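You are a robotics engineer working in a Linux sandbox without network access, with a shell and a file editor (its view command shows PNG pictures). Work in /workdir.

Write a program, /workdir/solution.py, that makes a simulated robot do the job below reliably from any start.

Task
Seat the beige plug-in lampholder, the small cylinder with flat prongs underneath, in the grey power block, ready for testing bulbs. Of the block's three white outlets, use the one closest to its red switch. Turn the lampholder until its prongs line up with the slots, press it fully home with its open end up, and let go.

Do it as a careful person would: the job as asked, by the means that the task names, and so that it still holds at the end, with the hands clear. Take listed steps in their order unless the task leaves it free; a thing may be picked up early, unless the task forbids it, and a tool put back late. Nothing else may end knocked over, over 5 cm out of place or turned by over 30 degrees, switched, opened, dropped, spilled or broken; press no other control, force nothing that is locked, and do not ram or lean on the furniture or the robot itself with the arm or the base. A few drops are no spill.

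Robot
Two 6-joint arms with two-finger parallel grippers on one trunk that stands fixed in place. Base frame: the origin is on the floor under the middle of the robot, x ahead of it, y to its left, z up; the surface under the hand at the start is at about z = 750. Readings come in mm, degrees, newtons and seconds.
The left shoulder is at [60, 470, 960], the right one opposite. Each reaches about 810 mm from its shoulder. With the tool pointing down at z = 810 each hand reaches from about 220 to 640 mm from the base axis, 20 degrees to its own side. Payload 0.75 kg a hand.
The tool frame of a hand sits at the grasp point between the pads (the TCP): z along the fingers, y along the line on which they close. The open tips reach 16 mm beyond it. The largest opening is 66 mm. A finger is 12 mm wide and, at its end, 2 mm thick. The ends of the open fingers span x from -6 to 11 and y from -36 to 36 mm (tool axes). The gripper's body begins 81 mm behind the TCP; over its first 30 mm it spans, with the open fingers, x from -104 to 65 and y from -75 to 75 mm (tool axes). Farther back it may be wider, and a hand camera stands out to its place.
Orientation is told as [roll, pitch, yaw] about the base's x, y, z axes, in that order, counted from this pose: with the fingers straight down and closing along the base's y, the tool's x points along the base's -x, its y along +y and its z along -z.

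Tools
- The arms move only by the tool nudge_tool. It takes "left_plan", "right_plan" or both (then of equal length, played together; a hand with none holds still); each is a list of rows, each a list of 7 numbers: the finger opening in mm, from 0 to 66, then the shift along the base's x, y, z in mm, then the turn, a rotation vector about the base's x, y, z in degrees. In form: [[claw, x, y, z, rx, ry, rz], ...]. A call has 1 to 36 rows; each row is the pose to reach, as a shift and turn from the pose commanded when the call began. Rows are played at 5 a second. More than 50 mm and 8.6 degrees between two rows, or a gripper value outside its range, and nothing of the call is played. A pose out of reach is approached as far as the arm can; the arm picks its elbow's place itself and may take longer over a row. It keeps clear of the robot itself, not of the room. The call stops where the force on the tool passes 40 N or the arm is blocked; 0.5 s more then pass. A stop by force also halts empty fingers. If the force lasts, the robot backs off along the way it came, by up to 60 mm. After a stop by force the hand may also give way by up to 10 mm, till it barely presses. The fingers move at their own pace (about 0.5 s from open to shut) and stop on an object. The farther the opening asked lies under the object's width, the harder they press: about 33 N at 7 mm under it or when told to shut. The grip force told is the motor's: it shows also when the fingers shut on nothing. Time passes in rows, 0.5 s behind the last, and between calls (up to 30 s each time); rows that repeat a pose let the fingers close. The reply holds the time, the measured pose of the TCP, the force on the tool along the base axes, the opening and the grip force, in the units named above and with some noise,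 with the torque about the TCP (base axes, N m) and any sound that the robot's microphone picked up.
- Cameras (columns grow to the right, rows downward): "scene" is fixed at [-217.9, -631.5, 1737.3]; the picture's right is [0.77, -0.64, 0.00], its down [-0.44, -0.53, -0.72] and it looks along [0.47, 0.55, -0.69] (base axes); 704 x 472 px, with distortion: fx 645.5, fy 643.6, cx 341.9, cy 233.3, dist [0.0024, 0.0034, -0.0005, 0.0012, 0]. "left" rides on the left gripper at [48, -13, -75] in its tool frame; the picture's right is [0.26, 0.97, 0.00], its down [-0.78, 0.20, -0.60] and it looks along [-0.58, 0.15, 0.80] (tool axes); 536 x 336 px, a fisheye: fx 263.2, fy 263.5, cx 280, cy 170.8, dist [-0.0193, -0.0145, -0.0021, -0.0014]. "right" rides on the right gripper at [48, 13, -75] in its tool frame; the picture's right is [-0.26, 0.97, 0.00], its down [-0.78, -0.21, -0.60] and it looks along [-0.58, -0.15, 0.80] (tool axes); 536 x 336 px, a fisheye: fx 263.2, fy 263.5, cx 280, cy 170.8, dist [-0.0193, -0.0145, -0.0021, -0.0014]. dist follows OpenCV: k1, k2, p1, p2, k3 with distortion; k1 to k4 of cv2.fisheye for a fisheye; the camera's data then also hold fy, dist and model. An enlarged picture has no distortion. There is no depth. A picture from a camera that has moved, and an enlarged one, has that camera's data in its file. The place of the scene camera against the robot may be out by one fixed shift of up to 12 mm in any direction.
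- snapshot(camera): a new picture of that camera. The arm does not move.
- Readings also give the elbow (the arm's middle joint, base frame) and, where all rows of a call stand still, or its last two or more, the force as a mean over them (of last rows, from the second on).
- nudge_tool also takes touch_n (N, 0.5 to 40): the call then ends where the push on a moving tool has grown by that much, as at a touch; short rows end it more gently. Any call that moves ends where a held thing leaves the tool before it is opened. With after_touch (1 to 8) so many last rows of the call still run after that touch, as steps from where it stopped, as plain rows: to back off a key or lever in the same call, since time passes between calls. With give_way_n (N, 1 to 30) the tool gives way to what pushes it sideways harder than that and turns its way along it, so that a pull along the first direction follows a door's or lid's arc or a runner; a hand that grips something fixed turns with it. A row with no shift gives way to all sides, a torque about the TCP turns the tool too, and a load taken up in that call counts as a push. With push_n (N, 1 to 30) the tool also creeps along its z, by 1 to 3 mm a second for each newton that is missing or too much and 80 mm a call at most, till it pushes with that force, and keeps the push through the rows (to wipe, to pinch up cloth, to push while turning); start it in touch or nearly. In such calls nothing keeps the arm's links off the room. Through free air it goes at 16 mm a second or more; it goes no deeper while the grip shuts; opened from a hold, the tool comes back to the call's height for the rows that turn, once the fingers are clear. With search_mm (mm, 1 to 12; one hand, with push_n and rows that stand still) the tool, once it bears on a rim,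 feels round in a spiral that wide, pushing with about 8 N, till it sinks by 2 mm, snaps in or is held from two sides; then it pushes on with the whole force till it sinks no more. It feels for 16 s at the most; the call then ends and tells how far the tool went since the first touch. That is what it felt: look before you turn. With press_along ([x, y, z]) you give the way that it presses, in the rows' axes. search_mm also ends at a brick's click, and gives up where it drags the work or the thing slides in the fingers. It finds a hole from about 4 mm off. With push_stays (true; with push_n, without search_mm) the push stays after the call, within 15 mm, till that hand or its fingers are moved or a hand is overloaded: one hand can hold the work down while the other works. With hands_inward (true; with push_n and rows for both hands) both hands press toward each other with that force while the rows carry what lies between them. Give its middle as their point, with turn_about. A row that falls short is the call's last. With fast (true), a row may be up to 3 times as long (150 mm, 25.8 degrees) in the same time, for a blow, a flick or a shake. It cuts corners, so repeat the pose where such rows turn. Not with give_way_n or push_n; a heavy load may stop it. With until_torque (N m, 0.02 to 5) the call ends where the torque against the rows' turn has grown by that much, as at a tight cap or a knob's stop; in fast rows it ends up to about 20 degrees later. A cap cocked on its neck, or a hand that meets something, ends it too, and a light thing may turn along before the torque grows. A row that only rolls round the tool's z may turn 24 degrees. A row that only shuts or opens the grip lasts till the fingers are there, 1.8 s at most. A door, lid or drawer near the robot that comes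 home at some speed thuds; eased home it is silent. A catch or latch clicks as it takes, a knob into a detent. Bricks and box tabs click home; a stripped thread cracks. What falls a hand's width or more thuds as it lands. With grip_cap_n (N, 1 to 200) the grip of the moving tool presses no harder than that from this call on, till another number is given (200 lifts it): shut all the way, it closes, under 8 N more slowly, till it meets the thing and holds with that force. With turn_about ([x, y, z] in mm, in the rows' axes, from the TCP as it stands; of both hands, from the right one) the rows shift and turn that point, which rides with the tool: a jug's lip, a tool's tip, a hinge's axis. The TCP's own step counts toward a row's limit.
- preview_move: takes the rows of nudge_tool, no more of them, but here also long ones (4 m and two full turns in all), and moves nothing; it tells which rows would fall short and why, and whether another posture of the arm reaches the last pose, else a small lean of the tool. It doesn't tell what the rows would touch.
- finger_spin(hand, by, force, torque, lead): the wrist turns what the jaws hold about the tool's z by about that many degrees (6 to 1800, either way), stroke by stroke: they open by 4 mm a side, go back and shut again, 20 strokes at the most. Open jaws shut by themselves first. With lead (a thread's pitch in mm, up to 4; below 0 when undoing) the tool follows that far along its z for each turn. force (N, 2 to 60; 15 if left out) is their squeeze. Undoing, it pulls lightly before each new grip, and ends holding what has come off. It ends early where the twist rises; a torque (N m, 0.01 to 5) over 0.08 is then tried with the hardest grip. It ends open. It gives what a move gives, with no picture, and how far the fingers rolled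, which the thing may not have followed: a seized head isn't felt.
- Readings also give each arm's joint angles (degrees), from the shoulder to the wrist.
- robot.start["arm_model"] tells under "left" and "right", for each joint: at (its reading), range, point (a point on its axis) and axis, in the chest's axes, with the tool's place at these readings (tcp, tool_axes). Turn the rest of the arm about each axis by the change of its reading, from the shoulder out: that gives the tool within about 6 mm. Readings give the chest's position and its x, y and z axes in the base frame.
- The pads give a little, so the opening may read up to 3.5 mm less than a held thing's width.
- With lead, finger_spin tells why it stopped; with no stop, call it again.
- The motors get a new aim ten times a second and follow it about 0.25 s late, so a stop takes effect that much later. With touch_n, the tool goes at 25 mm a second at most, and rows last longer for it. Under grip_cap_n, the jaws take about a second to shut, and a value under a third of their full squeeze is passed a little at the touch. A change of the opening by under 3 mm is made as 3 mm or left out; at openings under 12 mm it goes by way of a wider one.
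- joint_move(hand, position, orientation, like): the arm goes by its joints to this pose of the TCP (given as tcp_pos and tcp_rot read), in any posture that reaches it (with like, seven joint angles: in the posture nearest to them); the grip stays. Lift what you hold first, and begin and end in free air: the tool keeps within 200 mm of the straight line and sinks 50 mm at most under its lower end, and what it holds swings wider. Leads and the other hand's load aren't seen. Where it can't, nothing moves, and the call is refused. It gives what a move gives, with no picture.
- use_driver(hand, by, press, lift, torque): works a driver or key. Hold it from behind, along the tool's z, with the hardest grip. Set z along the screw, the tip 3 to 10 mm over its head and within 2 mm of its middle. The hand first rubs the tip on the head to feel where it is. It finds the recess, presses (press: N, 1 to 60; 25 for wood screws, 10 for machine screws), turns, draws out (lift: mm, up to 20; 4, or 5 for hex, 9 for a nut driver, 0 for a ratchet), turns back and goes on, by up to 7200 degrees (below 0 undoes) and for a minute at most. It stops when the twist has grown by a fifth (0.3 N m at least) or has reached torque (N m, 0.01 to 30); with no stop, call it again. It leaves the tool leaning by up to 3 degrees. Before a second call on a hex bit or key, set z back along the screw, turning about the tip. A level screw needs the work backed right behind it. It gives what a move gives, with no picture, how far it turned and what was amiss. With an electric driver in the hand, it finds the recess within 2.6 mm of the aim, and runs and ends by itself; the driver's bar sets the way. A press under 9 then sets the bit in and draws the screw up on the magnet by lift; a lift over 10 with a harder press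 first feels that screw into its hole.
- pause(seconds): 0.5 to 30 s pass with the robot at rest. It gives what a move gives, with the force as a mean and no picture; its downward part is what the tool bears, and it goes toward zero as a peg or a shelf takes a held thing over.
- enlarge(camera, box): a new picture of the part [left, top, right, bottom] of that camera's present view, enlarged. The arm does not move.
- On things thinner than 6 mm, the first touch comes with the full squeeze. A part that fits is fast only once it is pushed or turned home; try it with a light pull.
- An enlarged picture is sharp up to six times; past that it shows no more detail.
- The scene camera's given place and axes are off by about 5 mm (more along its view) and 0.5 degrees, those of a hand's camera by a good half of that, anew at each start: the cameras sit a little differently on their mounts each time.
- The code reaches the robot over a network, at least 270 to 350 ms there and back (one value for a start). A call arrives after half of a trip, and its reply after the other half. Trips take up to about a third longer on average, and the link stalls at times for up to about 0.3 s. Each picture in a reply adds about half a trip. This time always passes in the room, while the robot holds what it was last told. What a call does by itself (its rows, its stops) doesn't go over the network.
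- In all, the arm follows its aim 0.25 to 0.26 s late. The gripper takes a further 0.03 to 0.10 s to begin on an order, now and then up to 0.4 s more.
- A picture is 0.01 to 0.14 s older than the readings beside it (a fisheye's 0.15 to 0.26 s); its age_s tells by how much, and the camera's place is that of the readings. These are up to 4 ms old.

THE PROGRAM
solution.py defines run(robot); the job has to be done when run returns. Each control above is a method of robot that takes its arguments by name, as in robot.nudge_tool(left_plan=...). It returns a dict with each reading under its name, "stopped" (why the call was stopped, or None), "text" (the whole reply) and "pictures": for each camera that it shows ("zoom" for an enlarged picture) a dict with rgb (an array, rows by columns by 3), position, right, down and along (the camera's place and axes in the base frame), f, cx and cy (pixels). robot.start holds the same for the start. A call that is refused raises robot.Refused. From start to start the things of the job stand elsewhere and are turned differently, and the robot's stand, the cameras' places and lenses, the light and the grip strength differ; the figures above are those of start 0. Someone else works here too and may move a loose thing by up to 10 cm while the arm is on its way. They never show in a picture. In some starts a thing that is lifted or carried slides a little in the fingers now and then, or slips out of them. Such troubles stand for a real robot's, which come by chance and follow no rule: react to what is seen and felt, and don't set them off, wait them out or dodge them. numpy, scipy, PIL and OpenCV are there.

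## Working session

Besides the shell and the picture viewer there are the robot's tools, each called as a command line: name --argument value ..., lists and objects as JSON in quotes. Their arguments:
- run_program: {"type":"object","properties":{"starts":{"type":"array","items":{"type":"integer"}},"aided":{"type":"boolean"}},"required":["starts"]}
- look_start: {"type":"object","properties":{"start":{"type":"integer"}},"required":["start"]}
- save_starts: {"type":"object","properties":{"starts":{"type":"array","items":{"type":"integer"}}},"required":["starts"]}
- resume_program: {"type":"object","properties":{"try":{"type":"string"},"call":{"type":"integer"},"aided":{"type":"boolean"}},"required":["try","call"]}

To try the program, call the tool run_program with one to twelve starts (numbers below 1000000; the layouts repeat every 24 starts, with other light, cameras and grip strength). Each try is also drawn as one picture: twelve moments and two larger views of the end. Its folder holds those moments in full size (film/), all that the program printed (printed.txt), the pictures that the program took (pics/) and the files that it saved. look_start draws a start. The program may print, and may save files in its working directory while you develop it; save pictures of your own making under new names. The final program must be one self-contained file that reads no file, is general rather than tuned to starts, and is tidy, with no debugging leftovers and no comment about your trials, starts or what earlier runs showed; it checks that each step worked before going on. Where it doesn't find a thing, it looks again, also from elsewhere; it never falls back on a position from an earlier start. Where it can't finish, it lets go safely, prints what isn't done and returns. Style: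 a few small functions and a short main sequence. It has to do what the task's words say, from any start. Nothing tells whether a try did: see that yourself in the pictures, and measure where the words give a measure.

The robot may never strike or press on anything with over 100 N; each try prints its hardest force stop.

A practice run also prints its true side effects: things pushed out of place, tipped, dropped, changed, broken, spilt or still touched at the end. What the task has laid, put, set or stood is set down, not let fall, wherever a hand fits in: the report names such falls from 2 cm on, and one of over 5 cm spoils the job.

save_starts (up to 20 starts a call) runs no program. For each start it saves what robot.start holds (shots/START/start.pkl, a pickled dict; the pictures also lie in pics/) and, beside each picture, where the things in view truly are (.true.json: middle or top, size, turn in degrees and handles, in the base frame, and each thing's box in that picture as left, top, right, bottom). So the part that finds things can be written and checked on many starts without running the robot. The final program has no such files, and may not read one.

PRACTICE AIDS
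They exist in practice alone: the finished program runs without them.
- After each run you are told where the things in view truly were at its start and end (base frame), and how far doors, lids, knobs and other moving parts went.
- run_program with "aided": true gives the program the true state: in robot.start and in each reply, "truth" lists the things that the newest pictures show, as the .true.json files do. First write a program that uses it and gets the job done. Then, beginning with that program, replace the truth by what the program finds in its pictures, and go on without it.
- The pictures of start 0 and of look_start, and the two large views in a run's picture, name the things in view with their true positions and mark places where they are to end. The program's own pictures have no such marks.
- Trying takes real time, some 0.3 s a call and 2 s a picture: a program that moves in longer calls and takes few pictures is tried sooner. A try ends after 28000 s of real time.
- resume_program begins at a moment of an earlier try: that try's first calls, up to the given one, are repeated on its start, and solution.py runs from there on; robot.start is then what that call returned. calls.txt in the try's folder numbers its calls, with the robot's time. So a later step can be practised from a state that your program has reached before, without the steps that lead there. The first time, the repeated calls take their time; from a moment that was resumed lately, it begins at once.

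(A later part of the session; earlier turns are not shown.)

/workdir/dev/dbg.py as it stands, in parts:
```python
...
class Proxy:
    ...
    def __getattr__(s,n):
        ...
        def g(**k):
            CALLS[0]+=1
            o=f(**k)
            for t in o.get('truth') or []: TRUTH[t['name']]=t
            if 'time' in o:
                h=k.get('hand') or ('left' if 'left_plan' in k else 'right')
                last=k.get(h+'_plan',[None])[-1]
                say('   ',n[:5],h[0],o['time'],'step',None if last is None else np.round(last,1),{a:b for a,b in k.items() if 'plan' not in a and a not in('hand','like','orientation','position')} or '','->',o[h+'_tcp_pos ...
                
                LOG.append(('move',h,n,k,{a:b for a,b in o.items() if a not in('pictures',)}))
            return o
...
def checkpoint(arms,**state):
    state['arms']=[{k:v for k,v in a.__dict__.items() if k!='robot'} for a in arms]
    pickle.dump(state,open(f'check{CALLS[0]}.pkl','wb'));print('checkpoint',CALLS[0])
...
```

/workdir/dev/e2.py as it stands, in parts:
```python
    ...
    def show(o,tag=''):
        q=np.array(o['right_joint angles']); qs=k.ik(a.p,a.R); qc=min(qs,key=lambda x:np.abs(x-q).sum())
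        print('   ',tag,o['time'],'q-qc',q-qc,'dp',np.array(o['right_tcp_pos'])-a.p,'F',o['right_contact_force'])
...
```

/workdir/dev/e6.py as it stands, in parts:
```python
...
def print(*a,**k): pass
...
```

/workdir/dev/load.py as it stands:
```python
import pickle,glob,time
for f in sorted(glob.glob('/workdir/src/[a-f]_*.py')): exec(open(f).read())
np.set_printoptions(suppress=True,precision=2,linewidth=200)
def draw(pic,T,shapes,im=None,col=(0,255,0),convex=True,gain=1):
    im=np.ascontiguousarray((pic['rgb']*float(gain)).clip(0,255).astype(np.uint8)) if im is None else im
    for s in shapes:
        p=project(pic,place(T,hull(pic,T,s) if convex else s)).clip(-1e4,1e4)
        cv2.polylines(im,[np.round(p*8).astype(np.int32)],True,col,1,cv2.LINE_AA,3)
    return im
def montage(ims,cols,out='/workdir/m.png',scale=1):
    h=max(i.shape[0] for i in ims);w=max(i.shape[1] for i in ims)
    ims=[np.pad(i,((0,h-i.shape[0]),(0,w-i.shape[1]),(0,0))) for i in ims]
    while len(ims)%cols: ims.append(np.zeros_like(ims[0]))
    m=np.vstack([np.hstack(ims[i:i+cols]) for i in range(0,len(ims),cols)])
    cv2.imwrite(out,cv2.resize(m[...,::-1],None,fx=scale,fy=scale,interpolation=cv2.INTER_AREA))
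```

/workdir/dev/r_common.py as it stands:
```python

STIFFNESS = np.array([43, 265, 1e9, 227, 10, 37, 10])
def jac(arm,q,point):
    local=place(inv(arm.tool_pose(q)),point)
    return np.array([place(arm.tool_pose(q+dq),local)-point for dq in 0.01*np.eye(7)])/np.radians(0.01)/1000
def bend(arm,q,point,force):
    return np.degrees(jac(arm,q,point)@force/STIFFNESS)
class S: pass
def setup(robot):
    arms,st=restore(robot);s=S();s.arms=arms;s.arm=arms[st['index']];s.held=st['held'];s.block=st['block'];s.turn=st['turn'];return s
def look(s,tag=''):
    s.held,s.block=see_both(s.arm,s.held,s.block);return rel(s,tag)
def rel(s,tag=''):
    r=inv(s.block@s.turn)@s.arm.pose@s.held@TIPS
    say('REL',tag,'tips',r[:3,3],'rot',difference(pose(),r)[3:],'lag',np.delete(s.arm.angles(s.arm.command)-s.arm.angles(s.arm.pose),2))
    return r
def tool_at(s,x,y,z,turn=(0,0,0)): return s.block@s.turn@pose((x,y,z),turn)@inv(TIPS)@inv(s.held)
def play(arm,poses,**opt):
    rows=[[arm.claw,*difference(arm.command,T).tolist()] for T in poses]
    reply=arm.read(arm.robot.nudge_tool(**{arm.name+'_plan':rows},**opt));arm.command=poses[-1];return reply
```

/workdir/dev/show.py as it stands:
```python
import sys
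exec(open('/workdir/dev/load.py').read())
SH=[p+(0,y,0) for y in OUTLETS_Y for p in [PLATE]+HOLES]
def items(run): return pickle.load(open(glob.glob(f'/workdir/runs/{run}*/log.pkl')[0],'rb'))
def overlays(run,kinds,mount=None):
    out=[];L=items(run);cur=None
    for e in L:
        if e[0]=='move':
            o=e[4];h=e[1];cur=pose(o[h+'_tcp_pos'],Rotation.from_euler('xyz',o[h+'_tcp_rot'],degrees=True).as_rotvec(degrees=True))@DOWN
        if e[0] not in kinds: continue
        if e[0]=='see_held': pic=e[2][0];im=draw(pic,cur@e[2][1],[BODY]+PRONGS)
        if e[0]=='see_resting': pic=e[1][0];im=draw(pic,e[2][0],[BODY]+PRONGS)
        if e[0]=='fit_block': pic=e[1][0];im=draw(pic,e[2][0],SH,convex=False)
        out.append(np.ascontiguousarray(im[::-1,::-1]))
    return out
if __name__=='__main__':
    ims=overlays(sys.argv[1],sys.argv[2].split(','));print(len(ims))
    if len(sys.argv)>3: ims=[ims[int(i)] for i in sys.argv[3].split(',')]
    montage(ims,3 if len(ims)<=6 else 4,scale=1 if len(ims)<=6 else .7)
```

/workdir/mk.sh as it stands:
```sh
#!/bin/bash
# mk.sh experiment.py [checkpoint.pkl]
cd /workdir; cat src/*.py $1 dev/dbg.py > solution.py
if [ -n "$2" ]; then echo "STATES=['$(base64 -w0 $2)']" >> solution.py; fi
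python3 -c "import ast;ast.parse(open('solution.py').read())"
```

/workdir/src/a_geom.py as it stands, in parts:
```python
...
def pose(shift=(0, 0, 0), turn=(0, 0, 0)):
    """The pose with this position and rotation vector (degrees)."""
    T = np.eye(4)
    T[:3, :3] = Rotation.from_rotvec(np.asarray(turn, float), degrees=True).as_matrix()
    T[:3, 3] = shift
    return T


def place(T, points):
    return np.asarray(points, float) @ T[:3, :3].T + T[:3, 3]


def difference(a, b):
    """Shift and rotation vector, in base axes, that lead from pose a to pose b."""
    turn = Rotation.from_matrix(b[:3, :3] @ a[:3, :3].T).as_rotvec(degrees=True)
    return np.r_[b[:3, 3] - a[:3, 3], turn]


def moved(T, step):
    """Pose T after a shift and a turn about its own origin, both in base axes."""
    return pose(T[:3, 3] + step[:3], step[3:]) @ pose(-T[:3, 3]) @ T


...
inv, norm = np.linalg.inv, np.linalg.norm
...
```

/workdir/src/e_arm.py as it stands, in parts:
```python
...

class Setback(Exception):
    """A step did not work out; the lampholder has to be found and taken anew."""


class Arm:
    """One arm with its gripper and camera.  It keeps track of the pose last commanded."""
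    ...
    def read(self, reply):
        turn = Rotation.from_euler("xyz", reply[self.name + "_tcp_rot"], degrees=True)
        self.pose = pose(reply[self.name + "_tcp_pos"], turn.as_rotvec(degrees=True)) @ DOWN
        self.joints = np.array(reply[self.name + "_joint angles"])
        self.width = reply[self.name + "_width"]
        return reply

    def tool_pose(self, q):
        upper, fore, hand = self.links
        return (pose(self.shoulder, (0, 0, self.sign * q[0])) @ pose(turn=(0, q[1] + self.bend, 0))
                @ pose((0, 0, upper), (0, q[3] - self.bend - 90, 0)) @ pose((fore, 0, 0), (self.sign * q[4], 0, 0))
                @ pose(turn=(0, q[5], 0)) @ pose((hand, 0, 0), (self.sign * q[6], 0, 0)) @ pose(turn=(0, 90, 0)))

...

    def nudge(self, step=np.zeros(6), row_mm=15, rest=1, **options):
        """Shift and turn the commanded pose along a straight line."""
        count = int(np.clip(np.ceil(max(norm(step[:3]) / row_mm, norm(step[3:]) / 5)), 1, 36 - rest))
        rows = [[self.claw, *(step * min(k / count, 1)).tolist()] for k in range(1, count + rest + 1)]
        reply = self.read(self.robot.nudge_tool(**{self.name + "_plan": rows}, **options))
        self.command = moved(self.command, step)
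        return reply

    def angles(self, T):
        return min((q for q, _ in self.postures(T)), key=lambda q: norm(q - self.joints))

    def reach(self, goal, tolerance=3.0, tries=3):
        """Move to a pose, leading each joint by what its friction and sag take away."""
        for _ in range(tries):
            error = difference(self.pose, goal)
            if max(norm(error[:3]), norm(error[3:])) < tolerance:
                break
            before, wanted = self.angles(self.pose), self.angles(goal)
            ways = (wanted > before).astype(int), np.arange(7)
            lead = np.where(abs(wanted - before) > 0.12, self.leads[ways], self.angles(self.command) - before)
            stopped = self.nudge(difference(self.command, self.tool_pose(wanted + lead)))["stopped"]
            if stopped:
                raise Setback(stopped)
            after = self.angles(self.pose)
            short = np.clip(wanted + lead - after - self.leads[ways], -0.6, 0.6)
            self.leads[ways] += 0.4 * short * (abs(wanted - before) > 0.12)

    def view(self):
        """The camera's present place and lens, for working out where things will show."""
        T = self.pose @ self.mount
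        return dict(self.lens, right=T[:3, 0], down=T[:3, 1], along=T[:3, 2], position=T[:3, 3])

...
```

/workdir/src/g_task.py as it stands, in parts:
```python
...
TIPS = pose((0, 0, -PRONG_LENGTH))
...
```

```bash
cd /workdir; cat > /tmp/n.py <<'E'
exec(open('/workdir/dev/show.py').read().split('if __name__')[0])
st=pickle.load(open(glob.glob(f'/workdir/runs/016_start7/check*.pkl')[0],'rb'))
a=Arm.__new__(Arm);a.__dict__.update(st['arms'][st['index']]);held=st['held']
np.set_printoptions(formatter={'float':lambda x:f'{x:6.2f}'})
for e in items('017'):
    if e[0]=='move':
        _,h,n,k,o=e;a.read(o)
    if e[0]=='see_held' and 'o' in dir():
        pic=e[2][0];F=a.tool_pose(a.joints)
        print(o['time'],'IK-q',np.delete(a.angles(a.pose)-a.joints,2),'pos-FK',difference(F,a.pose),'eye',place(inv(a.pose),pic['position']),place(inv(F),pic['position']))
print({k:v for k,v in pic.items() if k!='rgb'})
E
python3 /tmp/n.py
```

```text
54.9 IK-q [ -0.06   0.02  -0.07   0.01  -0.10   0.01] pos-FK [  0.32  -0.30   0.23   0.04   0.04   0.01] eye [ 49.14  13.34 -74.89] [ 49.14  12.95 -75.20]
56.8 IK-q [ -0.02   0.02  -0.11   0.01   0.04   0.05] pos-FK [  0.69   0.08   0.48   0.06  -0.07  -0.09] eye [ 49.18  13.54 -75.11] [ 48.77  13.04 -75.22]
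59.1 IK-q [ -0.06   0.10  -0.14   0.01  -0.12  -0.03] pos-FK [  0.36  -0.20  -0.27   0.02   0.03   0.05] eye [ 49.11  13.75 -74.92] [ 49.41  13.26 -74.84]
61.4 IK-q [ -0.05  -0.01  -0.08   0.04   0.01  -0.01] pos-FK [  0.73  -0.16   0.69   0.07  -0.08  -0.06] eye [ 49.30  13.57 -74.98] [ 48.90  12.97 -75.38]
63.8 IK-q [  0.02   0.03  -0.04   0.07   0.03   0.02] pos-FK [  0.03   0.37   0.09   0.06   0.02  -0.04] eye [ 49.42  13.53 -75.06] [ 49.17  13.62 -74.79]
66.1 IK-q [  0.02   0.09  -0.15  -0.06  -0.15   0.13] pos-FK [ -0.21   0.34  -0.21  -0.00   0.12   0.07] eye [ 49.46  13.69 -75.12] [ 49.38  13.82 -74.81]
68.6 IK-q [ -0.05   0.06  -0.09   0.03  -0.03   0.04] pos-FK [  0.52  -0.25  -0.04   0.04   0.04  -0.06] eye [ 49.35  13.76 -75.20] [ 49.50  13.29 -75.26]
71.5 IK-q [ -0.02  -0.10   0.09   0.06   0.11   0.05] pos-FK [  0.38  -0.23   0.64   0.06  -0.03  -0.16] eye [ 48.82  13.27 -74.85] [ 48.53  13.10 -75.33]
74.4 IK-q [  0.01   0.03  -0.03   0.00   0.01   0.00] pos-FK [  0.03   0.10  -0.16   0.00   0.00  -0.00] eye [ 49.03  13.59 -75.10] [ 49.07  13.59 -74.91]
77.3 IK-q [  0.04   0.02  -0.06  -0.08  -0.10   0.06] pos-FK [ -0.41   0.35  -0.01  -0.04   0.04   0.10] eye [ 49.36  13.56 -74.65] [ 49.10  13.85 -74.51]
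80.7 IK-q [  0.01   0.03  -0.02   0.13  -0.03   0.01] pos-FK [ -0.15   0.35   0.03   0.10   0.10  -0.04] eye [ 48.90  13.13 -75.11] [ 48.73  13.36 -74.85]
83.6 IK-q [  0.01   0.04  -0.04  -0.00   0.06   0.04] pos-FK [  0.21   0.11  -0.16   0.00  -0.01  -0.06] eye [ 49.13  13.54 -74.86] [ 49.15  13.44 -74.63]
86.1 IK-q [ -0.03  -0.05  -0.06   0.00  -0.02   0.06] pos-FK [  0.50  -0.08   0.89   0.06  -0.04  -0.06] eye [ 49.03  13.24 -74.72] [ 48.46  12.86 -75.25]
88.4 IK-q [ -0.04  -0.00   0.02  -0.02   0.01   0.09] pos-FK [  0.30  -0.45  -0.10  -0.01   0.06  -0.11] eye [ 48.89  13.57 -74.69] [ 49.17  13.34 -74.91]
90.7 IK-q [ -0.08   0.07  -0.12  -0.03  -0.17   0.10] pos-FK [  0.33  -0.45  -0.13   0.01   0.13  -0.01] eye [ 49.55  13.60 -74.85] [ 49.85  13.17 -75.07]
{'position': array([521.20, -138.90, 853.70]), 'right': array([ -0.91,   0.36,   0.22]), 'down': array([  0.25,   0.04,   0.97]), 'along': array([  0.33,   0.93,  -0.13]), 'f': 468.8, 'cx': 267.8, 'cy': 409.0, 'age_s': 0.249}
```

```bash
cd /workdir; cat > dev/fitk.py <<'E'
exec(open('/workdir/dev/show.py').read().split('if __name__')[0])
exec(open('/workdir/src/g_task.py').read())
import sys
run,chk=sys.argv[1:3]
st=pickle.load(open(glob.glob(f'/workdir/runs/{chk}*/check*.pkl')[0],'rb'))
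a=Arm.__new__(Arm);a.__dict__.update(st['arms'][st['index']]);held=st['held']
np.set_printoptions(formatter={'float':lambda x:f'{x:5.2f}'})
for e in items(run):
    if e[0]!='move': continue
    _,h,n,k,o=e;a.read(o);a.command=moved(a.command,np.array(k[h+'_plan'][-1][1:]))
    q=a.angles(a.pose);lag=a.angles(a.command)-q
    J=np.array([difference(a.tool_pose(q),a.tool_pose(q+dq)) for dq in 0.01*np.eye(7)])/0.01
    J[:,:3]*=180/np.pi/1000
    tau=-J@np.r_[o[h+'_contact_force'],o[h+'_moment']]
    print(o['time'],'lag',np.delete(lag,2),'tau',np.delete(tau,2))
E
python3 dev/fitk.py 017 016_start7
```

```text
54.9 lag [ 0.21 -0.30 -1.25 -0.54 -0.31  0.94] tau [-2.55 -0.08 -4.47  0.58  3.32 -0.07]
56.8 lag [ 0.07 -0.36 -0.92 -0.01 -0.35  0.30] tau [-1.49  0.56 -3.33  0.64  2.61  0.04]
59.1 lag [-0.04 -0.46 -0.26  0.11  0.34  0.22] tau [-0.50  2.86  0.81 -0.21  0.89  0.10]
61.4 lag [-0.05 -0.47 -0.28 -0.03  0.20  0.09] tau [-0.98  1.48 -1.11 -0.03  1.72 -0.05]
63.8 lag [-0.12 -0.44 -0.07  0.23  0.18 -0.25] tau [-1.00  1.81 -0.52 -0.02  1.33  0.03]
66.1 lag [-0.11 -0.37  0.14 -0.35  0.24 -0.18] tau [-0.09  4.22  2.75 -0.84 -0.07 -0.04]
68.6 lag [-0.14 -0.06  0.26 -1.56  0.08 -0.02] tau [ 0.54  7.03  5.79 -1.79 -1.19 -0.22]
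71.5 lag [-0.47  0.94  0.35 -1.85 -0.34 -0.19] tau [-2.66  8.24  4.54 -1.95  0.07 -0.17]
74.4 lag [-0.70  1.66  0.83 -2.65 -0.31  0.09] tau [-0.26 13.43 11.56 -3.47 -2.95 -0.35]
77.3 lag [-1.04  2.51  1.23 -3.02 -0.38 -0.03] tau [-2.40 15.56 10.36 -3.42 -1.33 -0.25]
80.7 lag [-0.41  1.21  0.26 -0.63  0.10 -0.06] tau [-0.86  8.65  4.40 -1.18  0.38  0.08]
83.6 lag [-0.01  0.36 -0.10 -0.04  0.19 -0.12] tau [ 0.19  5.81  2.36 -0.57  0.76  0.02]
86.1 lag [ 0.04 -0.03 -0.25  0.38  0.10 -0.11] tau [-0.78  3.69  0.18 -0.07  1.63  0.13]
88.4 lag [ 0.05 -0.21 -0.32  0.82  0.09 -0.42] tau [-0.73  1.89 -0.64  0.14  1.44  0.13]
90.7 lag [ 0.08 -0.53 -0.28  0.65  0.19  0.08] tau [-0.17  2.41  0.52 -0.07  0.86  0.14]
```

```bash
cd /workdir; sed -i 's/227, 10, 37, 10/227, 45, 37, 20/' dev/r_common.py; cat dev/r_common.py - > dev/r2.py <<'E'
def run(robot):
    s=setup(robot);arm=s.arm;look(s)
    tilt=(0,-6,0)
    for y,z in ((-12,8),(-6,4)):
        arm.reach(tool_at(s,2,y,z,tilt),0.5,1);look(s,z)
    frame=s.block@s.turn;held=s.held.copy()
    lead=arm.angles(arm.command)-arm.angles(arm.pose);last=arm.angles(arm.pose)
    def go(x,y,z,F):
        nonlocal lead,last
        goal=frame@pose((x,y,z),tilt)@inv(TIPS)@inv(held);q=arm.angles(goal);point=(goal@held@TIPS)[:3,3]
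        new=np.where(abs(q-last)>0.02,arm.leads[(q>last).astype(int),np.arange(7)],lead);new[1]=arm.leads[1,1];lead=new;last=q
        arm.nudge(difference(arm.command,arm.tool_pose(q+lead+bend(arm,q,point,frame[:3,:3]@F))),row_mm=2,rest=1)
        return look(s,f'{x,y,z} F={F}')
    go(2,-4,0.3,(0,0,0))
    go(2,-3,0.3,(0,0,-0.8))
    for y in (-2,-1,0,1,2,3): go(2,y,0.3,(0,0.3,-0.8))
    for x in (1,0,-1,-2): go(x,0,0.3,(-0.4,0.2,-0.8))
    for F in (2,4): go(0,0,-2,(0,0,-F))
E
./mk.sh dev/r2.py runs/016_start7/check37.pkl; cat > v.sh <<'E'
#!/bin/bash
grep -v '^see_held\|^fit_block' /workdir/runs/$1*/verbose.txt | grep "${2:-.}" | cut -c1-220 | sed 's/   */ /g'
E
chmod +x v.sh
```

```text
(no output)
```

resume_program --try "016_start7" --call 37 --aided true

```text
start 7: the program ran to its end; ended at 87 s after 33 calls; force stops 0; side effects: socket adapter is still touched; picture: runs/018_start7/film.png
truly, at the start (base frame, mm): plug-in lampholder middle [335.0, -16.0, 778.0], turned 94.0 degrees; right bench outlet middle [540.0, -45.0, 781.0], turned -90.0 degrees; reset button middle [530.0, -84.0, 792.0], slid to -0.0 (shut 0.0, open 3.0); power block switch middle [540.0, -142.0, 794.0], turned to -12.0 degrees (shut -12.0, open 12.0); dimmer knob middle [540.0, -213.0, 797.0], turned to 135.0 degrees (shut -135.0, open 135.0); test button middle [550.0, -84.0, 792.0], slid to -0.0 (shut 0.0, open 3.0); pliers middle [483.0, -249.0, 758.0], turned 88.0 degrees; insulating tape middle [550.0, -322.0, 759.0], turned -90.0 degrees; cross screwdriver middle [645.0, -225.0, 765.0], turned -84.0 degrees; battery cap middle [625.0, 73.0, 759.0], turned 99.0 degrees; outlet tester middle [628.0, 159.0, 763.0], turned -107.0 degrees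; voltage pen middle [635.0, 0.0, 759.0], turned 99.0 degrees
truly, at the end (base frame, mm): plug-in lampholder middle [537.0, -44.0, 815.0], turned 92.0 degrees; right bench outlet middle [540.0, -45.0, 781.0], turned -90.0 degrees; reset button middle [530.0, -84.0, 792.0], slid to -0.0 (shut 0.0, open 3.0); test button middle [550.0, -84.0, 792.0], slid to -0.0 (shut 0.0, open 3.0); power block switch middle [540.0, -142.0, 794.0], turned to -12.0 degrees (shut -12.0, open 12.0); voltage pen button middle [638.0, -14.0, 770.0], slid to -0.0 (shut 0.0, open 2.0); voltage pen middle [635.0, 0.0, 759.0], turned 99.0 degrees; battery cap middle [625.0, 73.0, 759.0], turned 99.0 degrees; dimmer knob middle [540.0, -213.0, 797.0], turned to 135.0 degrees (shut -135.0, open 135.0); cross screwdriver middle [645.0, -225.0, 765.0], turned -84.0 degrees; chrome cover plate middle [750.0, -80.0, 760.0], turned -90.0 degrees; pliers middle [483.0, -249.0, 758.0], turned 88.0 degrees; outlet tester middle [628.0, 159.0, 763.0], turned -107.0 degrees; insulating tape middle [550.0, -322.0, 759.0], turned -90.0 degrees; fourth lampholder middle [579.0, 453.0, 767.0], turned to 0.0 degrees (shut -2.0, open 2.0); split cord end middle [488.0, 538.0, 752.0], turned -90.0 degrees
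truly, parts that move: reset button slides from 0 (shut) to 3 (open) mm: -0 at the start, -0 to -0 on the way, -0 at the end; power block switch turns from -12 (shut) to 12 (open) degrees: -12 at the start, -12 to -12 on the way, -12 at the end; dimmer knob turns from -135 (shut) to 135 (open) degrees: 135 at the start, 135 to 135 on the way, 135 at the end; test button slides from 0 (shut) to 3 (open) mm: -0 at the start, -0 to -0 on the way, -0 at the end; voltage pen button slides from 0 (shut) to 2 (open) mm: -0 at the start, -0 to -0 on the way, -0 at the end; fourth lampholder turns from -2 (shut) to 2 (open) degrees: 0 at the start, 0 to 0 on the way, 0 at the end
```

```bash
cd /workdir; ./v.sh 018 'REL\|Error\|SETB'
```

```text
REL tips [ -4.2 -22.5 12.4] rot [ 0.3 -0.3 -0.6] lag [-0.1 -2.5 -0.2 0.6 0. -0.5]
REL 8 tips [ 2.7 -12.5 7.5] rot [-0.1 -6.1 0.1] lag [ 0.2 -0.4 0. 0.4 0. -0.4]
REL 4 tips [ 1.6 -7.9 1.7] rot [-0.2 -5.7 -0.6] lag [ 0.2 -0.4 -0.9 -0.2 0.2 0.5]
REL (2, -4, 0.3) F=(0, 0, 0) tips [ 1.8 -5.1 0.5] rot [-0.2 -6. -0.4] lag [ 0.2 -0.1 -1.2 0.2 -0.3 -0.2]
REL (2, -3, 0.3) F=(0, 0, -0.8) tips [ 2.5 -4.1 0.5] rot [-0.4 -5.9 -0.3] lag [ 0.2 -0.2 -0.6 -0.3 -0.1 0.3]
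REL (2, -2, 0.3) F=(0, 0.3, -0.8) tips [ 2.2 -2.7 0.5] rot [-0.6 -6. 0. ] lag [ 0.3 -0.2 -0.5 0.4 -0.1 -0.2]
REL (2, -1, 0.3) F=(0, 0.3, -0.8) tips [ 2.1 -2. 0.5] rot [-0.5 -6. 0. ] lag [ 0.3 -0.2 -0.6 0.3 -0.1 -0.1]
REL (2, 0, 0.3) F=(0, 0.3, -0.8) tips [ 2. -0.1 -0. ] rot [-0.6 -6. -0.3] lag [ 0.3 -0.3 -0.4 0.4 0. -0.2]
REL (2, 1, 0.3) F=(0, 0.3, -0.8) tips [ 1.5 0.6 -0. ] rot [-0.7 -6. 0.1] lag [ 0.3 -0.2 -0.5 0.3 -0. -0.1]
REL (2, 2, 0.3) F=(0, 0.3, -0.8) tips [ 1.5 0.6 -0. ] rot [-0.8 -5.7 -0.1] lag [ 0.3 -0.2 -0.5 0.5 0.1 -0.5]
REL (2, 3, 0.3) F=(0, 0.3, -0.8) tips [ 1.6 0.7 -0. ] rot [-0.9 -5.7 -0.3] lag [ 0.4 -0.1 -0.8 0.4 0. -0.3]
REL (1, 0, 0.3) F=(-0.4, 0.2, -0.8) tips [ 1.9 0.7 -0.1] rot [-0.4 -5.8 -0.2] lag [ 0.3 -0.5 0.5 -0. 0.1 -0.2]
REL (0, 0, 0.3) F=(-0.4, 0.2, -0.8) tips [ 1.9 0.7 -0.2] rot [-0.4 -6.2 -0.4] lag [ 0.5 -0.5 0.3 -0.4 -0.4 0.4]
REL (-1, 0, 0.3) F=(-0.4, 0.2, -0.8) tips [ 1.7 0.6 -0.1] rot [-0.5 -6.3 -0.2] lag [ 0.6 -0.6 0.4 -0.4 -0.3 0.7]
REL (-2, 0, 0.3) F=(-0.4, 0.2, -0.8) tips [-0.2 0.1 -2.6] rot [-0.4 -6.5 -0.7] lag [ 0.6 -0.7 0.3 -0.4 -0.3 0.8]
REL (0, 0, -2) F=(0, 0, -2) tips [-0.2 -0.1 -2.6] rot [-0.8 -6.6 -0.2] lag [-0.2 -0.2 -0.6 -0.6 -0.2 0.5]
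REL (0, 0, -2) F=(0, 0, -4) tips [-0.1 0. -3.1] rot [-0.8 -6.6 -0.1] lag [-0.2 0.2 -0.4 -0.5 -0.4 0.3]
```

```bash
cd /workdir; python3 - <<'E'
s=open('src/e_arm.py').read()
s=s.replace('''

class Setback''','''STIFFNESS = np.array([43, 265, np.inf, 227, 45, 37, 20])    # of the joints, N m per radian


class Setback''')
old=s[s.index('    def nudge('):s.index('    def angles(')]
new='''    def play(self, poses, **options):
        """Command these tool poses, one a row."""
        rows = [[self.claw, *difference(self.command, T).tolist()] for T in poses]
        reply = self.read(self.robot.nudge_tool(**{self.name + "_plan": rows}, **options))
        self.command = poses[-1]
        return reply["stopped"]

    def nudge(self, step=np.zeros(6), row_mm=15, rest=1, **options):
        """Shift and turn the commanded pose along a straight line."""
        count = int(np.clip(np.ceil(max(norm(step[:3]) / row_mm, norm(step[3:]) / 5)), 1, 36 - rest))
        return self.play([moved(self.command, step * min(k / count, 1)) for k in range(1, count + rest + 1)], **options)

'''
s=s.replace(old,new)
s=s.replace('''self.tool_pose(wanted + lead)))["stopped"]''','''self.tool_pose(wanted + lead)))''')
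s=s.replace('''    def view(self):''','''    def bend(self, q, point, force):
        """How far (degrees) the soft joints give way when a point in the tool's frame exerts a force."""
        levers = [place(self.tool_pose(q + dq), point) - place(self.tool_pose(q), point) for dq in np.eye(7)]
        return np.degrees(np.degrees(levers) @ force / 1000 / STIFFNESS)

    def glide(self, point, stops):
        """Pass through stops (tool pose, force exerted at the point, rows to get there) in one call."""
        before = self.angles(self.pose)
        aim = self.angles(self.command)
        lead, poses = self.leads.mean(0), []
        for goal, force, rows in stops:
            wanted = self.angles(goal)
            lead = np.where(abs(wanted - before) > 0.05, self.leads[(wanted > before).astype(int), np.arange(7)], lead)
            lead[1] = self.leads[1, 1]
            following = wanted + lead + self.bend(wanted, point, force)
            poses += [self.tool_pose(q) for q in np.linspace(aim, following, rows + 1)[1:]]
            before, aim = wanted, following
        return self.play(poses + poses[-1:])

    def view(self):''')
open('src/e_arm.py','w').write(s)
s=open('dev/r_common.py').read()
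s=s[s.index('class S'):s.index('def play')]
open('dev/r_common.py','w').write('\n'+s)
s=open('dev/dbg.py').read()
s=s.replace("o['stopped'] or '')","o['stopped'] or '',*[l for l in o['text'].split('\\n') if 'sound' in l or 'hear' in l or 'click' in l or 'thud' in l])")
open('dev/dbg.py','w').write(s)
E
cat dev/r_common.py - > dev/r3.py <<'E'
def run(robot):
    s=setup(robot);arm=s.arm;look(s)
    tilt=(0,-6,0)
    for y,z in ((-12,8),(-6,4)):
        arm.reach(tool_at(s,2,y,z,tilt),0.5,1);look(s,z)
    def go(*stops):
        frame=s.block@s.turn
        st=arm.glide((s.held@TIPS)[:3,3],[(tool_at(s,*p,np.array(tilt)*t),frame[:3,:3]@F,n) for p,t,F,n in stops]);return look(s,str(stops[-1]))
    go(((2,-3,0),1,(0,0,-0.8),4),((2,3,0),1,(0,0.4,-0.8),10),((-3,0,0),1,(-0.6,0.2,-0.8),10),((0,0,-3),1,(0,0,-2),4))
    go(((0,0,-3),0,(0,0,-3),5))
    for F in (5,8,11,14,17,20,23):
        r=go(((0,0,max(-16.5,rel(s)[2,3]-3)),0,(0,0,-F),4))
    checkpoint(s.arms,index=s.arms.index(arm),held=s.held,block=s.block,turn=s.turn)
E
./mk.sh dev/r3.py runs/016_start7/check37.pkl
```

```text
(no output)
```

resume_program --try "016_start7" --call 37 --aided true

```text
start 7: the program ran to its end; ended at 57 s after 5 calls; force stops 0; side effects: socket adapter is still touched; picture: runs/019_start7/film.png
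truly, at the start (base frame, mm): plug-in lampholder middle [335.0, -16.0, 778.0], turned 94.0 degrees; right bench outlet middle [540.0, -45.0, 781.0], turned -90.0 degrees; reset button middle [530.0, -84.0, 792.0], slid to -0.0 (shut 0.0, open 3.0); power block switch middle [540.0, -142.0, 794.0], turned to -12.0 degrees (shut -12.0, open 12.0); dimmer knob middle [540.0, -213.0, 797.0], turned to 135.0 degrees (shut -135.0, open 135.0); test button middle [550.0, -84.0, 792.0], slid to -0.0 (shut 0.0, open 3.0); pliers middle [483.0, -249.0, 758.0], turned 88.0 degrees; insulating tape middle [550.0, -322.0, 759.0], turned -90.0 degrees; cross screwdriver middle [645.0, -225.0, 765.0], turned -84.0 degrees; battery cap middle [625.0, 73.0, 759.0], turned 99.0 degrees; outlet tester middle [628.0, 159.0, 763.0], turned -107.0 degrees; voltage pen middle [635.0, 0.0, 759.0], turned 99.0 degrees
truly, at the end (base frame, mm): plug-in lampholder middle [539.0, -53.0, 819.0], turned 91.0 degrees; right bench outlet middle [540.0, -45.0, 781.0], turned -90.0 degrees; reset button middle [530.0, -84.0, 792.0], slid to -0.0 (shut 0.0, open 3.0); test button middle [550.0, -84.0, 792.0], slid to -0.0 (shut 0.0, open 3.0); power block switch middle [540.0, -142.0, 794.0], turned to -12.0 degrees (shut -12.0, open 12.0); voltage pen button middle [638.0, -14.0, 770.0], slid to -0.0 (shut 0.0, open 2.0); voltage pen middle [635.0, 0.0, 759.0], turned 99.0 degrees; dimmer knob middle [540.0, -213.0, 797.0], turned to 135.0 degrees (shut -135.0, open 135.0); battery cap middle [625.0, 73.0, 759.0], turned 99.0 degrees; cross screwdriver middle [645.0, -225.0, 765.0], turned -84.0 degrees; pliers middle [483.0, -249.0, 758.0], turned 88.0 degrees; chrome cover plate middle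 [750.0, -80.0, 760.0], turned -90.0 degrees; outlet tester middle [628.0, 159.0, 763.0], turned -107.0 degrees; insulating tape middle [550.0, -322.0, 759.0], turned -90.0 degrees; fourth lampholder middle [579.0, 453.0, 767.0], turned to 0.0 degrees (shut -2.0, open 2.0); split cord end middle [488.0, 538.0, 752.0], turned -90.0 degrees
truly, parts that move: reset button slides from 0 (shut) to 3 (open) mm: -0 at the start, -0 to -0 on the way, -0 at the end; power block switch turns from -12 (shut) to 12 (open) degrees: -12 at the start, -12 to -12 on the way, -12 at the end; dimmer knob turns from -135 (shut) to 135 (open) degrees: 135 at the start, 135 to 135 on the way, 135 at the end; test button slides from 0 (shut) to 3 (open) mm: -0 at the start, -0 to -0 on the way, -0 at the end; voltage pen button slides from 0 (shut) to 2 (open) mm: -0 at the start, -0 to -0 on the way, -0 at the end; fourth lampholder turns from -2 (shut) to 2 (open) degrees: 0 at the start, 0 to 0 on the way, 0 at the end
        ~~~~^^^^^^^^^^^^^^
  File "solution.py", line 747, in run
    go(((2,-3,0),1,(0,0,-0.8),4),((2,3,0),1,(0,0.4,-0.8),10),((-3,0,0),1,(-0.6,0.2,-0.8),10),((0,0,-3),1,(0,0,-2),4))
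    ~~^^^^^^^^^^^^^^^^^^^^^^^^^^^^^^^^^^^^^^^^^^^^^^^^^^^^^^^^^^^^^^^^^^^^^^^^^^^^^^^^^^^^^^^^^^^^^^^^^^^^^^^^^^^^^^^
  File "solution.py", line 746, in go
    st=arm.glide((s.held@TIPS)[:3,3],[(tool_at(s,*p,np.array(tilt)*t),frame[:3,:3]@F,n) for p,t,F,n in stops]);return look(s,str(stops[-1]))
  File "solution.py", line 463, in glide
    following = wanted + lead + self.bend(wanted, point, force)
                                ~~~~~~~~~^^^^^^^^^^^^^^^^^^^^^^
TypeError: 'numpy.float64' object is not callable
```

```bash
cd /workdir; ./v.sh 019 | grep -v 'REL tips'; grep '^see_held' runs/019*/verbose.txt | cut -c14-
```

```text
 nudge r 54.9 step [ 0. -2.5 9.6 -29.7 -1.7 -3.6 0.4] -> [547.4, -63.9, 845.4] [-5.7, -48.2, 81.7] F [3.9, 0.7, 5.4] w 33.9 
REL 8 tips [ 2.4 -12.2 8.1] rot [ 0. -6.1 -0.2] lag [ 0.2 -0.3 -0. 0.2 0.1 -0. ]
 nudge r 56.8 step [ 0. 2.8 6.7 -1.1 -0. -0.3 0.1] -> [546.8, -59.4, 838.6] [-5.1, -47.9, 81.3] F [-16.2, -10.4, 4.6] w 33.9 
REL 4 tips [ 1.6 -8.1 1. ] rot [-0.2 -5.6 -0.8] lag [ 0.2 -0.3 -1. -0.3 0.1 0.3]
Traceback (most recent call last):
 File "solution.py", line 809, in run
 try: _run(Proxy(robot))
 ~~~~^^^^^^^^^^^^^^
 File "solution.py", line 747, in run
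 go(((2,-3,0),1,(0,0,-0.8),4),((2,3,0),1,(0,0.4,-0.8),10),((-3,0,0),1,(-0.6,0.2,-0.8),10),((0,0,-3),1,(0,0,-2),4))
 ~~^^^^^^^^^^^^^^^^^^^^^^^^^^^^^^^^^^^^^^^^^^^^^^^^^^^^^^^^^^^^^^^^^^^^^^^^^^^^^^^^^^^^^^^^^^^^^^^^^^^^^^^^^^^^^^^
 File "solution.py", line 746, in go
 st=arm.glide((s.held@TIPS)[:3,3],[(tool_at(s,*p,np.array(tilt)*t),frame[:3,:3]@F,n) for p,t,F,n in stops]);return look(s,str(stops[-1]))
 File "solution.py", line 463, in glide
 following = wanted + lead + self.bend(wanted, point, force)
 ~~~~~~~~~^^^^^^^^^^^^^^^^^^^^^^
TypeError: 'numpy.float64' object is not callable
[[16.4  2.8 21.6] z[-72.   3. -70.] yaw165] truth ([535.0, -68.0, 831.0], 90.0, 1)
[[16.3  2.8 21.6] z[-72.   3. -69.] yaw165] truth ([539.0, -57.0, 826.0], 91.0, 6)
[[16.3  2.7 21.4] z[-72.   3. -69.] yaw166] truth ([539.0, -53.0, 819.0], 91.0, 6)
```

```bash
cd /workdir; sed -i 's/def bend(self/def deflection(self/; s/self.bend(wanted/self.deflection(wanted/' src/e_arm.py; ./mk.sh dev/r3.py runs/016_start7/check37.pkl
```

```text
(no output)
```

resume_program --try "016_start7" --call 37

```text
start 7: the program ran to its end; ended at 73 s after 14 calls; force stops 0; side effects: socket adapter is still touched; picture: runs/020_start7/film.png
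truly, at the start (base frame, mm): plug-in lampholder middle [335.0, -16.0, 778.0], turned 94.0 degrees; right bench outlet middle [540.0, -45.0, 781.0], turned -90.0 degrees; reset button middle [530.0, -84.0, 792.0], slid to -0.0 (shut 0.0, open 3.0); power block switch middle [540.0, -142.0, 794.0], turned to -12.0 degrees (shut -12.0, open 12.0); dimmer knob middle [540.0, -213.0, 797.0], turned to 135.0 degrees (shut -135.0, open 135.0); test button middle [550.0, -84.0, 792.0], slid to -0.0 (shut 0.0, open 3.0); pliers middle [483.0, -249.0, 758.0], turned 88.0 degrees; insulating tape middle [550.0, -322.0, 759.0], turned -90.0 degrees; cross screwdriver middle [645.0, -225.0, 765.0], turned -84.0 degrees; battery cap middle [625.0, 73.0, 759.0], turned 99.0 degrees; outlet tester middle [628.0, 159.0, 763.0], turned -107.0 degrees; voltage pen middle [635.0, 0.0, 759.0], turned 99.0 degrees
truly, at the end (base frame, mm): plug-in lampholder middle [540.0, -45.0, 809.0], turned 93.0 degrees; right bench outlet middle [540.0, -45.0, 781.0], turned -90.0 degrees; reset button middle [530.0, -84.0, 792.0], slid to -0.0 (shut 0.0, open 3.0); test button middle [550.0, -84.0, 792.0], slid to -0.0 (shut 0.0, open 3.0); power block switch middle [540.0, -142.0, 794.0], turned to -12.0 degrees (shut -12.0, open 12.0); voltage pen button middle [638.0, -14.0, 770.0], slid to -0.0 (shut 0.0, open 2.0); voltage pen middle [635.0, 0.0, 759.0], turned 99.0 degrees; battery cap middle [625.0, 73.0, 759.0], turned 99.0 degrees; dimmer knob middle [540.0, -213.0, 797.0], turned to 135.0 degrees (shut -135.0, open 135.0); cross screwdriver middle [645.0, -225.0, 765.0], turned -84.0 degrees; chrome cover plate middle [750.0, -80.0, 760.0], turned -90.0 degrees; pliers middle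 [483.0, -249.0, 758.0], turned 88.0 degrees; outlet tester middle [628.0, 159.0, 763.0], turned -107.0 degrees; insulating tape middle [550.0, -322.0, 759.0], turned -90.0 degrees; fourth lampholder middle [579.0, 453.0, 767.0], turned to 0.0 degrees (shut -2.0, open 2.0); parts dish middle [890.0, 45.0, 771.0], turned -90.0 degrees
truly, parts that move: reset button slides from 0 (shut) to 3 (open) mm: -0 at the start, -0 to -0 on the way, -0 at the end; power block switch turns from -12 (shut) to 12 (open) degrees: -12 at the start, -12 to -12 on the way, -12 at the end; dimmer knob turns from -135 (shut) to 135 (open) degrees: 135 at the start, 135 to 135 on the way, 135 at the end; test button slides from 0 (shut) to 3 (open) mm: -0 at the start, -0 to -0 on the way, -0 at the end; voltage pen button slides from 0 (shut) to 2 (open) mm: -0 at the start, -0 to -0 on the way, -0 at the end; fourth lampholder turns from -2 (shut) to 2 (open) degrees: 0 at the start, 0 to 0 on the way, 0 at the end
:3]@F,n) for p,t,F,n in stops]);return look(s,str(stops[-1]))
  File "solution.py", line 466, in glide
    return self.play(poses + poses[-1:])
           ~~~~~~~~~^^^^^^^^^^^^^^^^^^^^
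  File "solution.py", line 421, in play
    reply = self.read(self.robot.nudge_tool(**{self.name + "_plan": rows}, **options))
                      ~~~~~~~~~~~~~~~~~~~~~^^^^^^^^^^^^^^^^^^^^^^^^^^^^^^^^^^^^^^^^^^
  File "solution.py", line 765, in g
    o=f(**k)
           ~~~~~~~~~~~~^^
Refused: row 1 steps farther than a row can; nothing moved
```

```bash
cd /workdir; ./v.sh 020 | grep -v 'REL tips'; grep '^see_held' runs/020*/verbose.txt | cut -c14-
```

```text
 nudge r 54.9 step [ 0. -2.5 9.6 -29.7 -1.7 -3.6 0.4] -> [547.4, -63.9, 845.4] [-5.7, -48.2, 81.7] F [3.9, 0.7, 5.4] w 33.9 
REL 8 tips [ 2.4 -12.2 8.1] rot [-0. -6.1 -0.2] lag [ 0.2 -0.3 -0. 0.2 0.1 -0. ]
 nudge r 56.8 step [ 0. 2.7 6.7 -1.1 0. -0.4 0.2] -> [546.4, -59.4, 838.2] [-5.3, -47.9, 81.4] F [-16.1, -10.4, 4.6] w 33.9 
REL 4 tips [ 1.1 -8.1 0.6] rot [-0.2 -5.6 -0.7] lag [ 0.1 -0.3 -1.2 -0.3 -0.1 0.4]
 nudge r 64.1 step [ 0. -2. 4.3 -10.1 -0.4 0.2 0.6] -> [544.6, -50.5, 834.4] [-6.2, -47.8, 83.0] F [-16.5, -8.3, 5.7] w 33.9 
REL ((0, 0, -3), 1, (0, 0, -2), 4) tips [-0.1 0.2 -3.1] rot [-0.7 -6.4 -0.4] lag [-0.3 -0. -0.6 0.2 -0.2 -0. ]
 nudge r 66.8 step [ 0. 3.4 -0.8 -2.9 0.2 6.3 0.9] -> [549.0, -50.1, 834.2] [2.7, -47.5, 77.0] F [-14.3, -5.1, 7.3] w 33.9 
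REL ((0, 0, -3), 0, (0, 0, -3), 5) tips [ 0. 0.3 -3.9] rot [-0.1 -0.6 -0.8] lag [-0.3 0.2 -0.8 -0.6 -0.6 0.5]
 nudge r 69.3 step [ 0. -1.8 0.1 -7.9 -0.5 0. 1.5] -> [549.3, -50.0, 833.2] [2.7, -47.4, 78.2] F [-16.5, -8.5, 9.2] w 33.9 
REL ((0, 0, np.float64(-6.854012127865452)), 0, (0, 0, -5), 4) tips [-0. 0.3 -4.8] rot [-0.2 -0.5 0.6] lag [-0.1 0.7 -0.5 -0.6 -0.3 -0.1]
 nudge r 71.8 step [ 0. -6.2 -1.3 -12.1 -0.5 1.7 -0.7] -> [549.3, -50.3, 829.6] [3.5, -47.4, 77.2] F [9.4, 5.6, 11.7] w 33.9 
REL ((0, 0, np.float64(-7.771909640067715)), 0, (0, 0, -8), 4) tips [-0.4 0.2 -8.6] rot [ 0. 0.4 78.3] lag [ 0.1 0.7 0.9 -0.5 0.2 0.3]
Traceback (most recent call last):
 File "solution.py", line 809, in run
 try: _run(Proxy(robot))
 ~~~~^^^^^^^^^^^^^^
 File "solution.py", line 750, in run
 r=go(((0,0,max(-16.5,rel(s)[2,3]-3)),0,(0,0,-F),4))
 File "solution.py", line 746, in go
 st=arm.glide((s.held@TIPS)[:3,3],[(tool_at(s,*p,np.array(tilt)*t),frame[:3,:3]@F,n) for p,t,F,n in stops]);return look(s,str(stops[-1]))
 File "solution.py", line 466, in glide
 return self.play(poses + poses[-1:])
 ~~~~~~~~~^^^^^^^^^^^^^^^^^^^^
 File "solution.py", line 421, in play
 reply = self.read(self.robot.nudge_tool(**{self.name + "_plan": rows}, **options))
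 ~~~~~~~~~~~~~~~~~~~~~^^^^^^^^^^^^^^^^^^^^^^^^^^^^^^^^^^^^^^^^^^
 File "solution.py", line 765, in g
 o=f(**k)
Refused: row 1 steps farther than a row can; nothing moved
[[16.4  2.8 21.6] z[-72.   3. -70.] yaw165] truth None
[[16.3  2.8 21.6] z[-72.   3. -69.] yaw165] truth None
[[16.3  2.8 21.4] z[-72.   3. -69.] yaw166] truth None
[[16.6  2.7 21.5] z[-72.   3. -69.] yaw167] truth None
[[16.6  2.6 21.4] z[-72.   3. -69.] yaw168] truth None
[[16.5  2.8 21.5] z[-72.   3. -69.] yaw167] truth None
[[16.9  3.  21.8] z[-72.   3. -69.] yaw91] truth None
```

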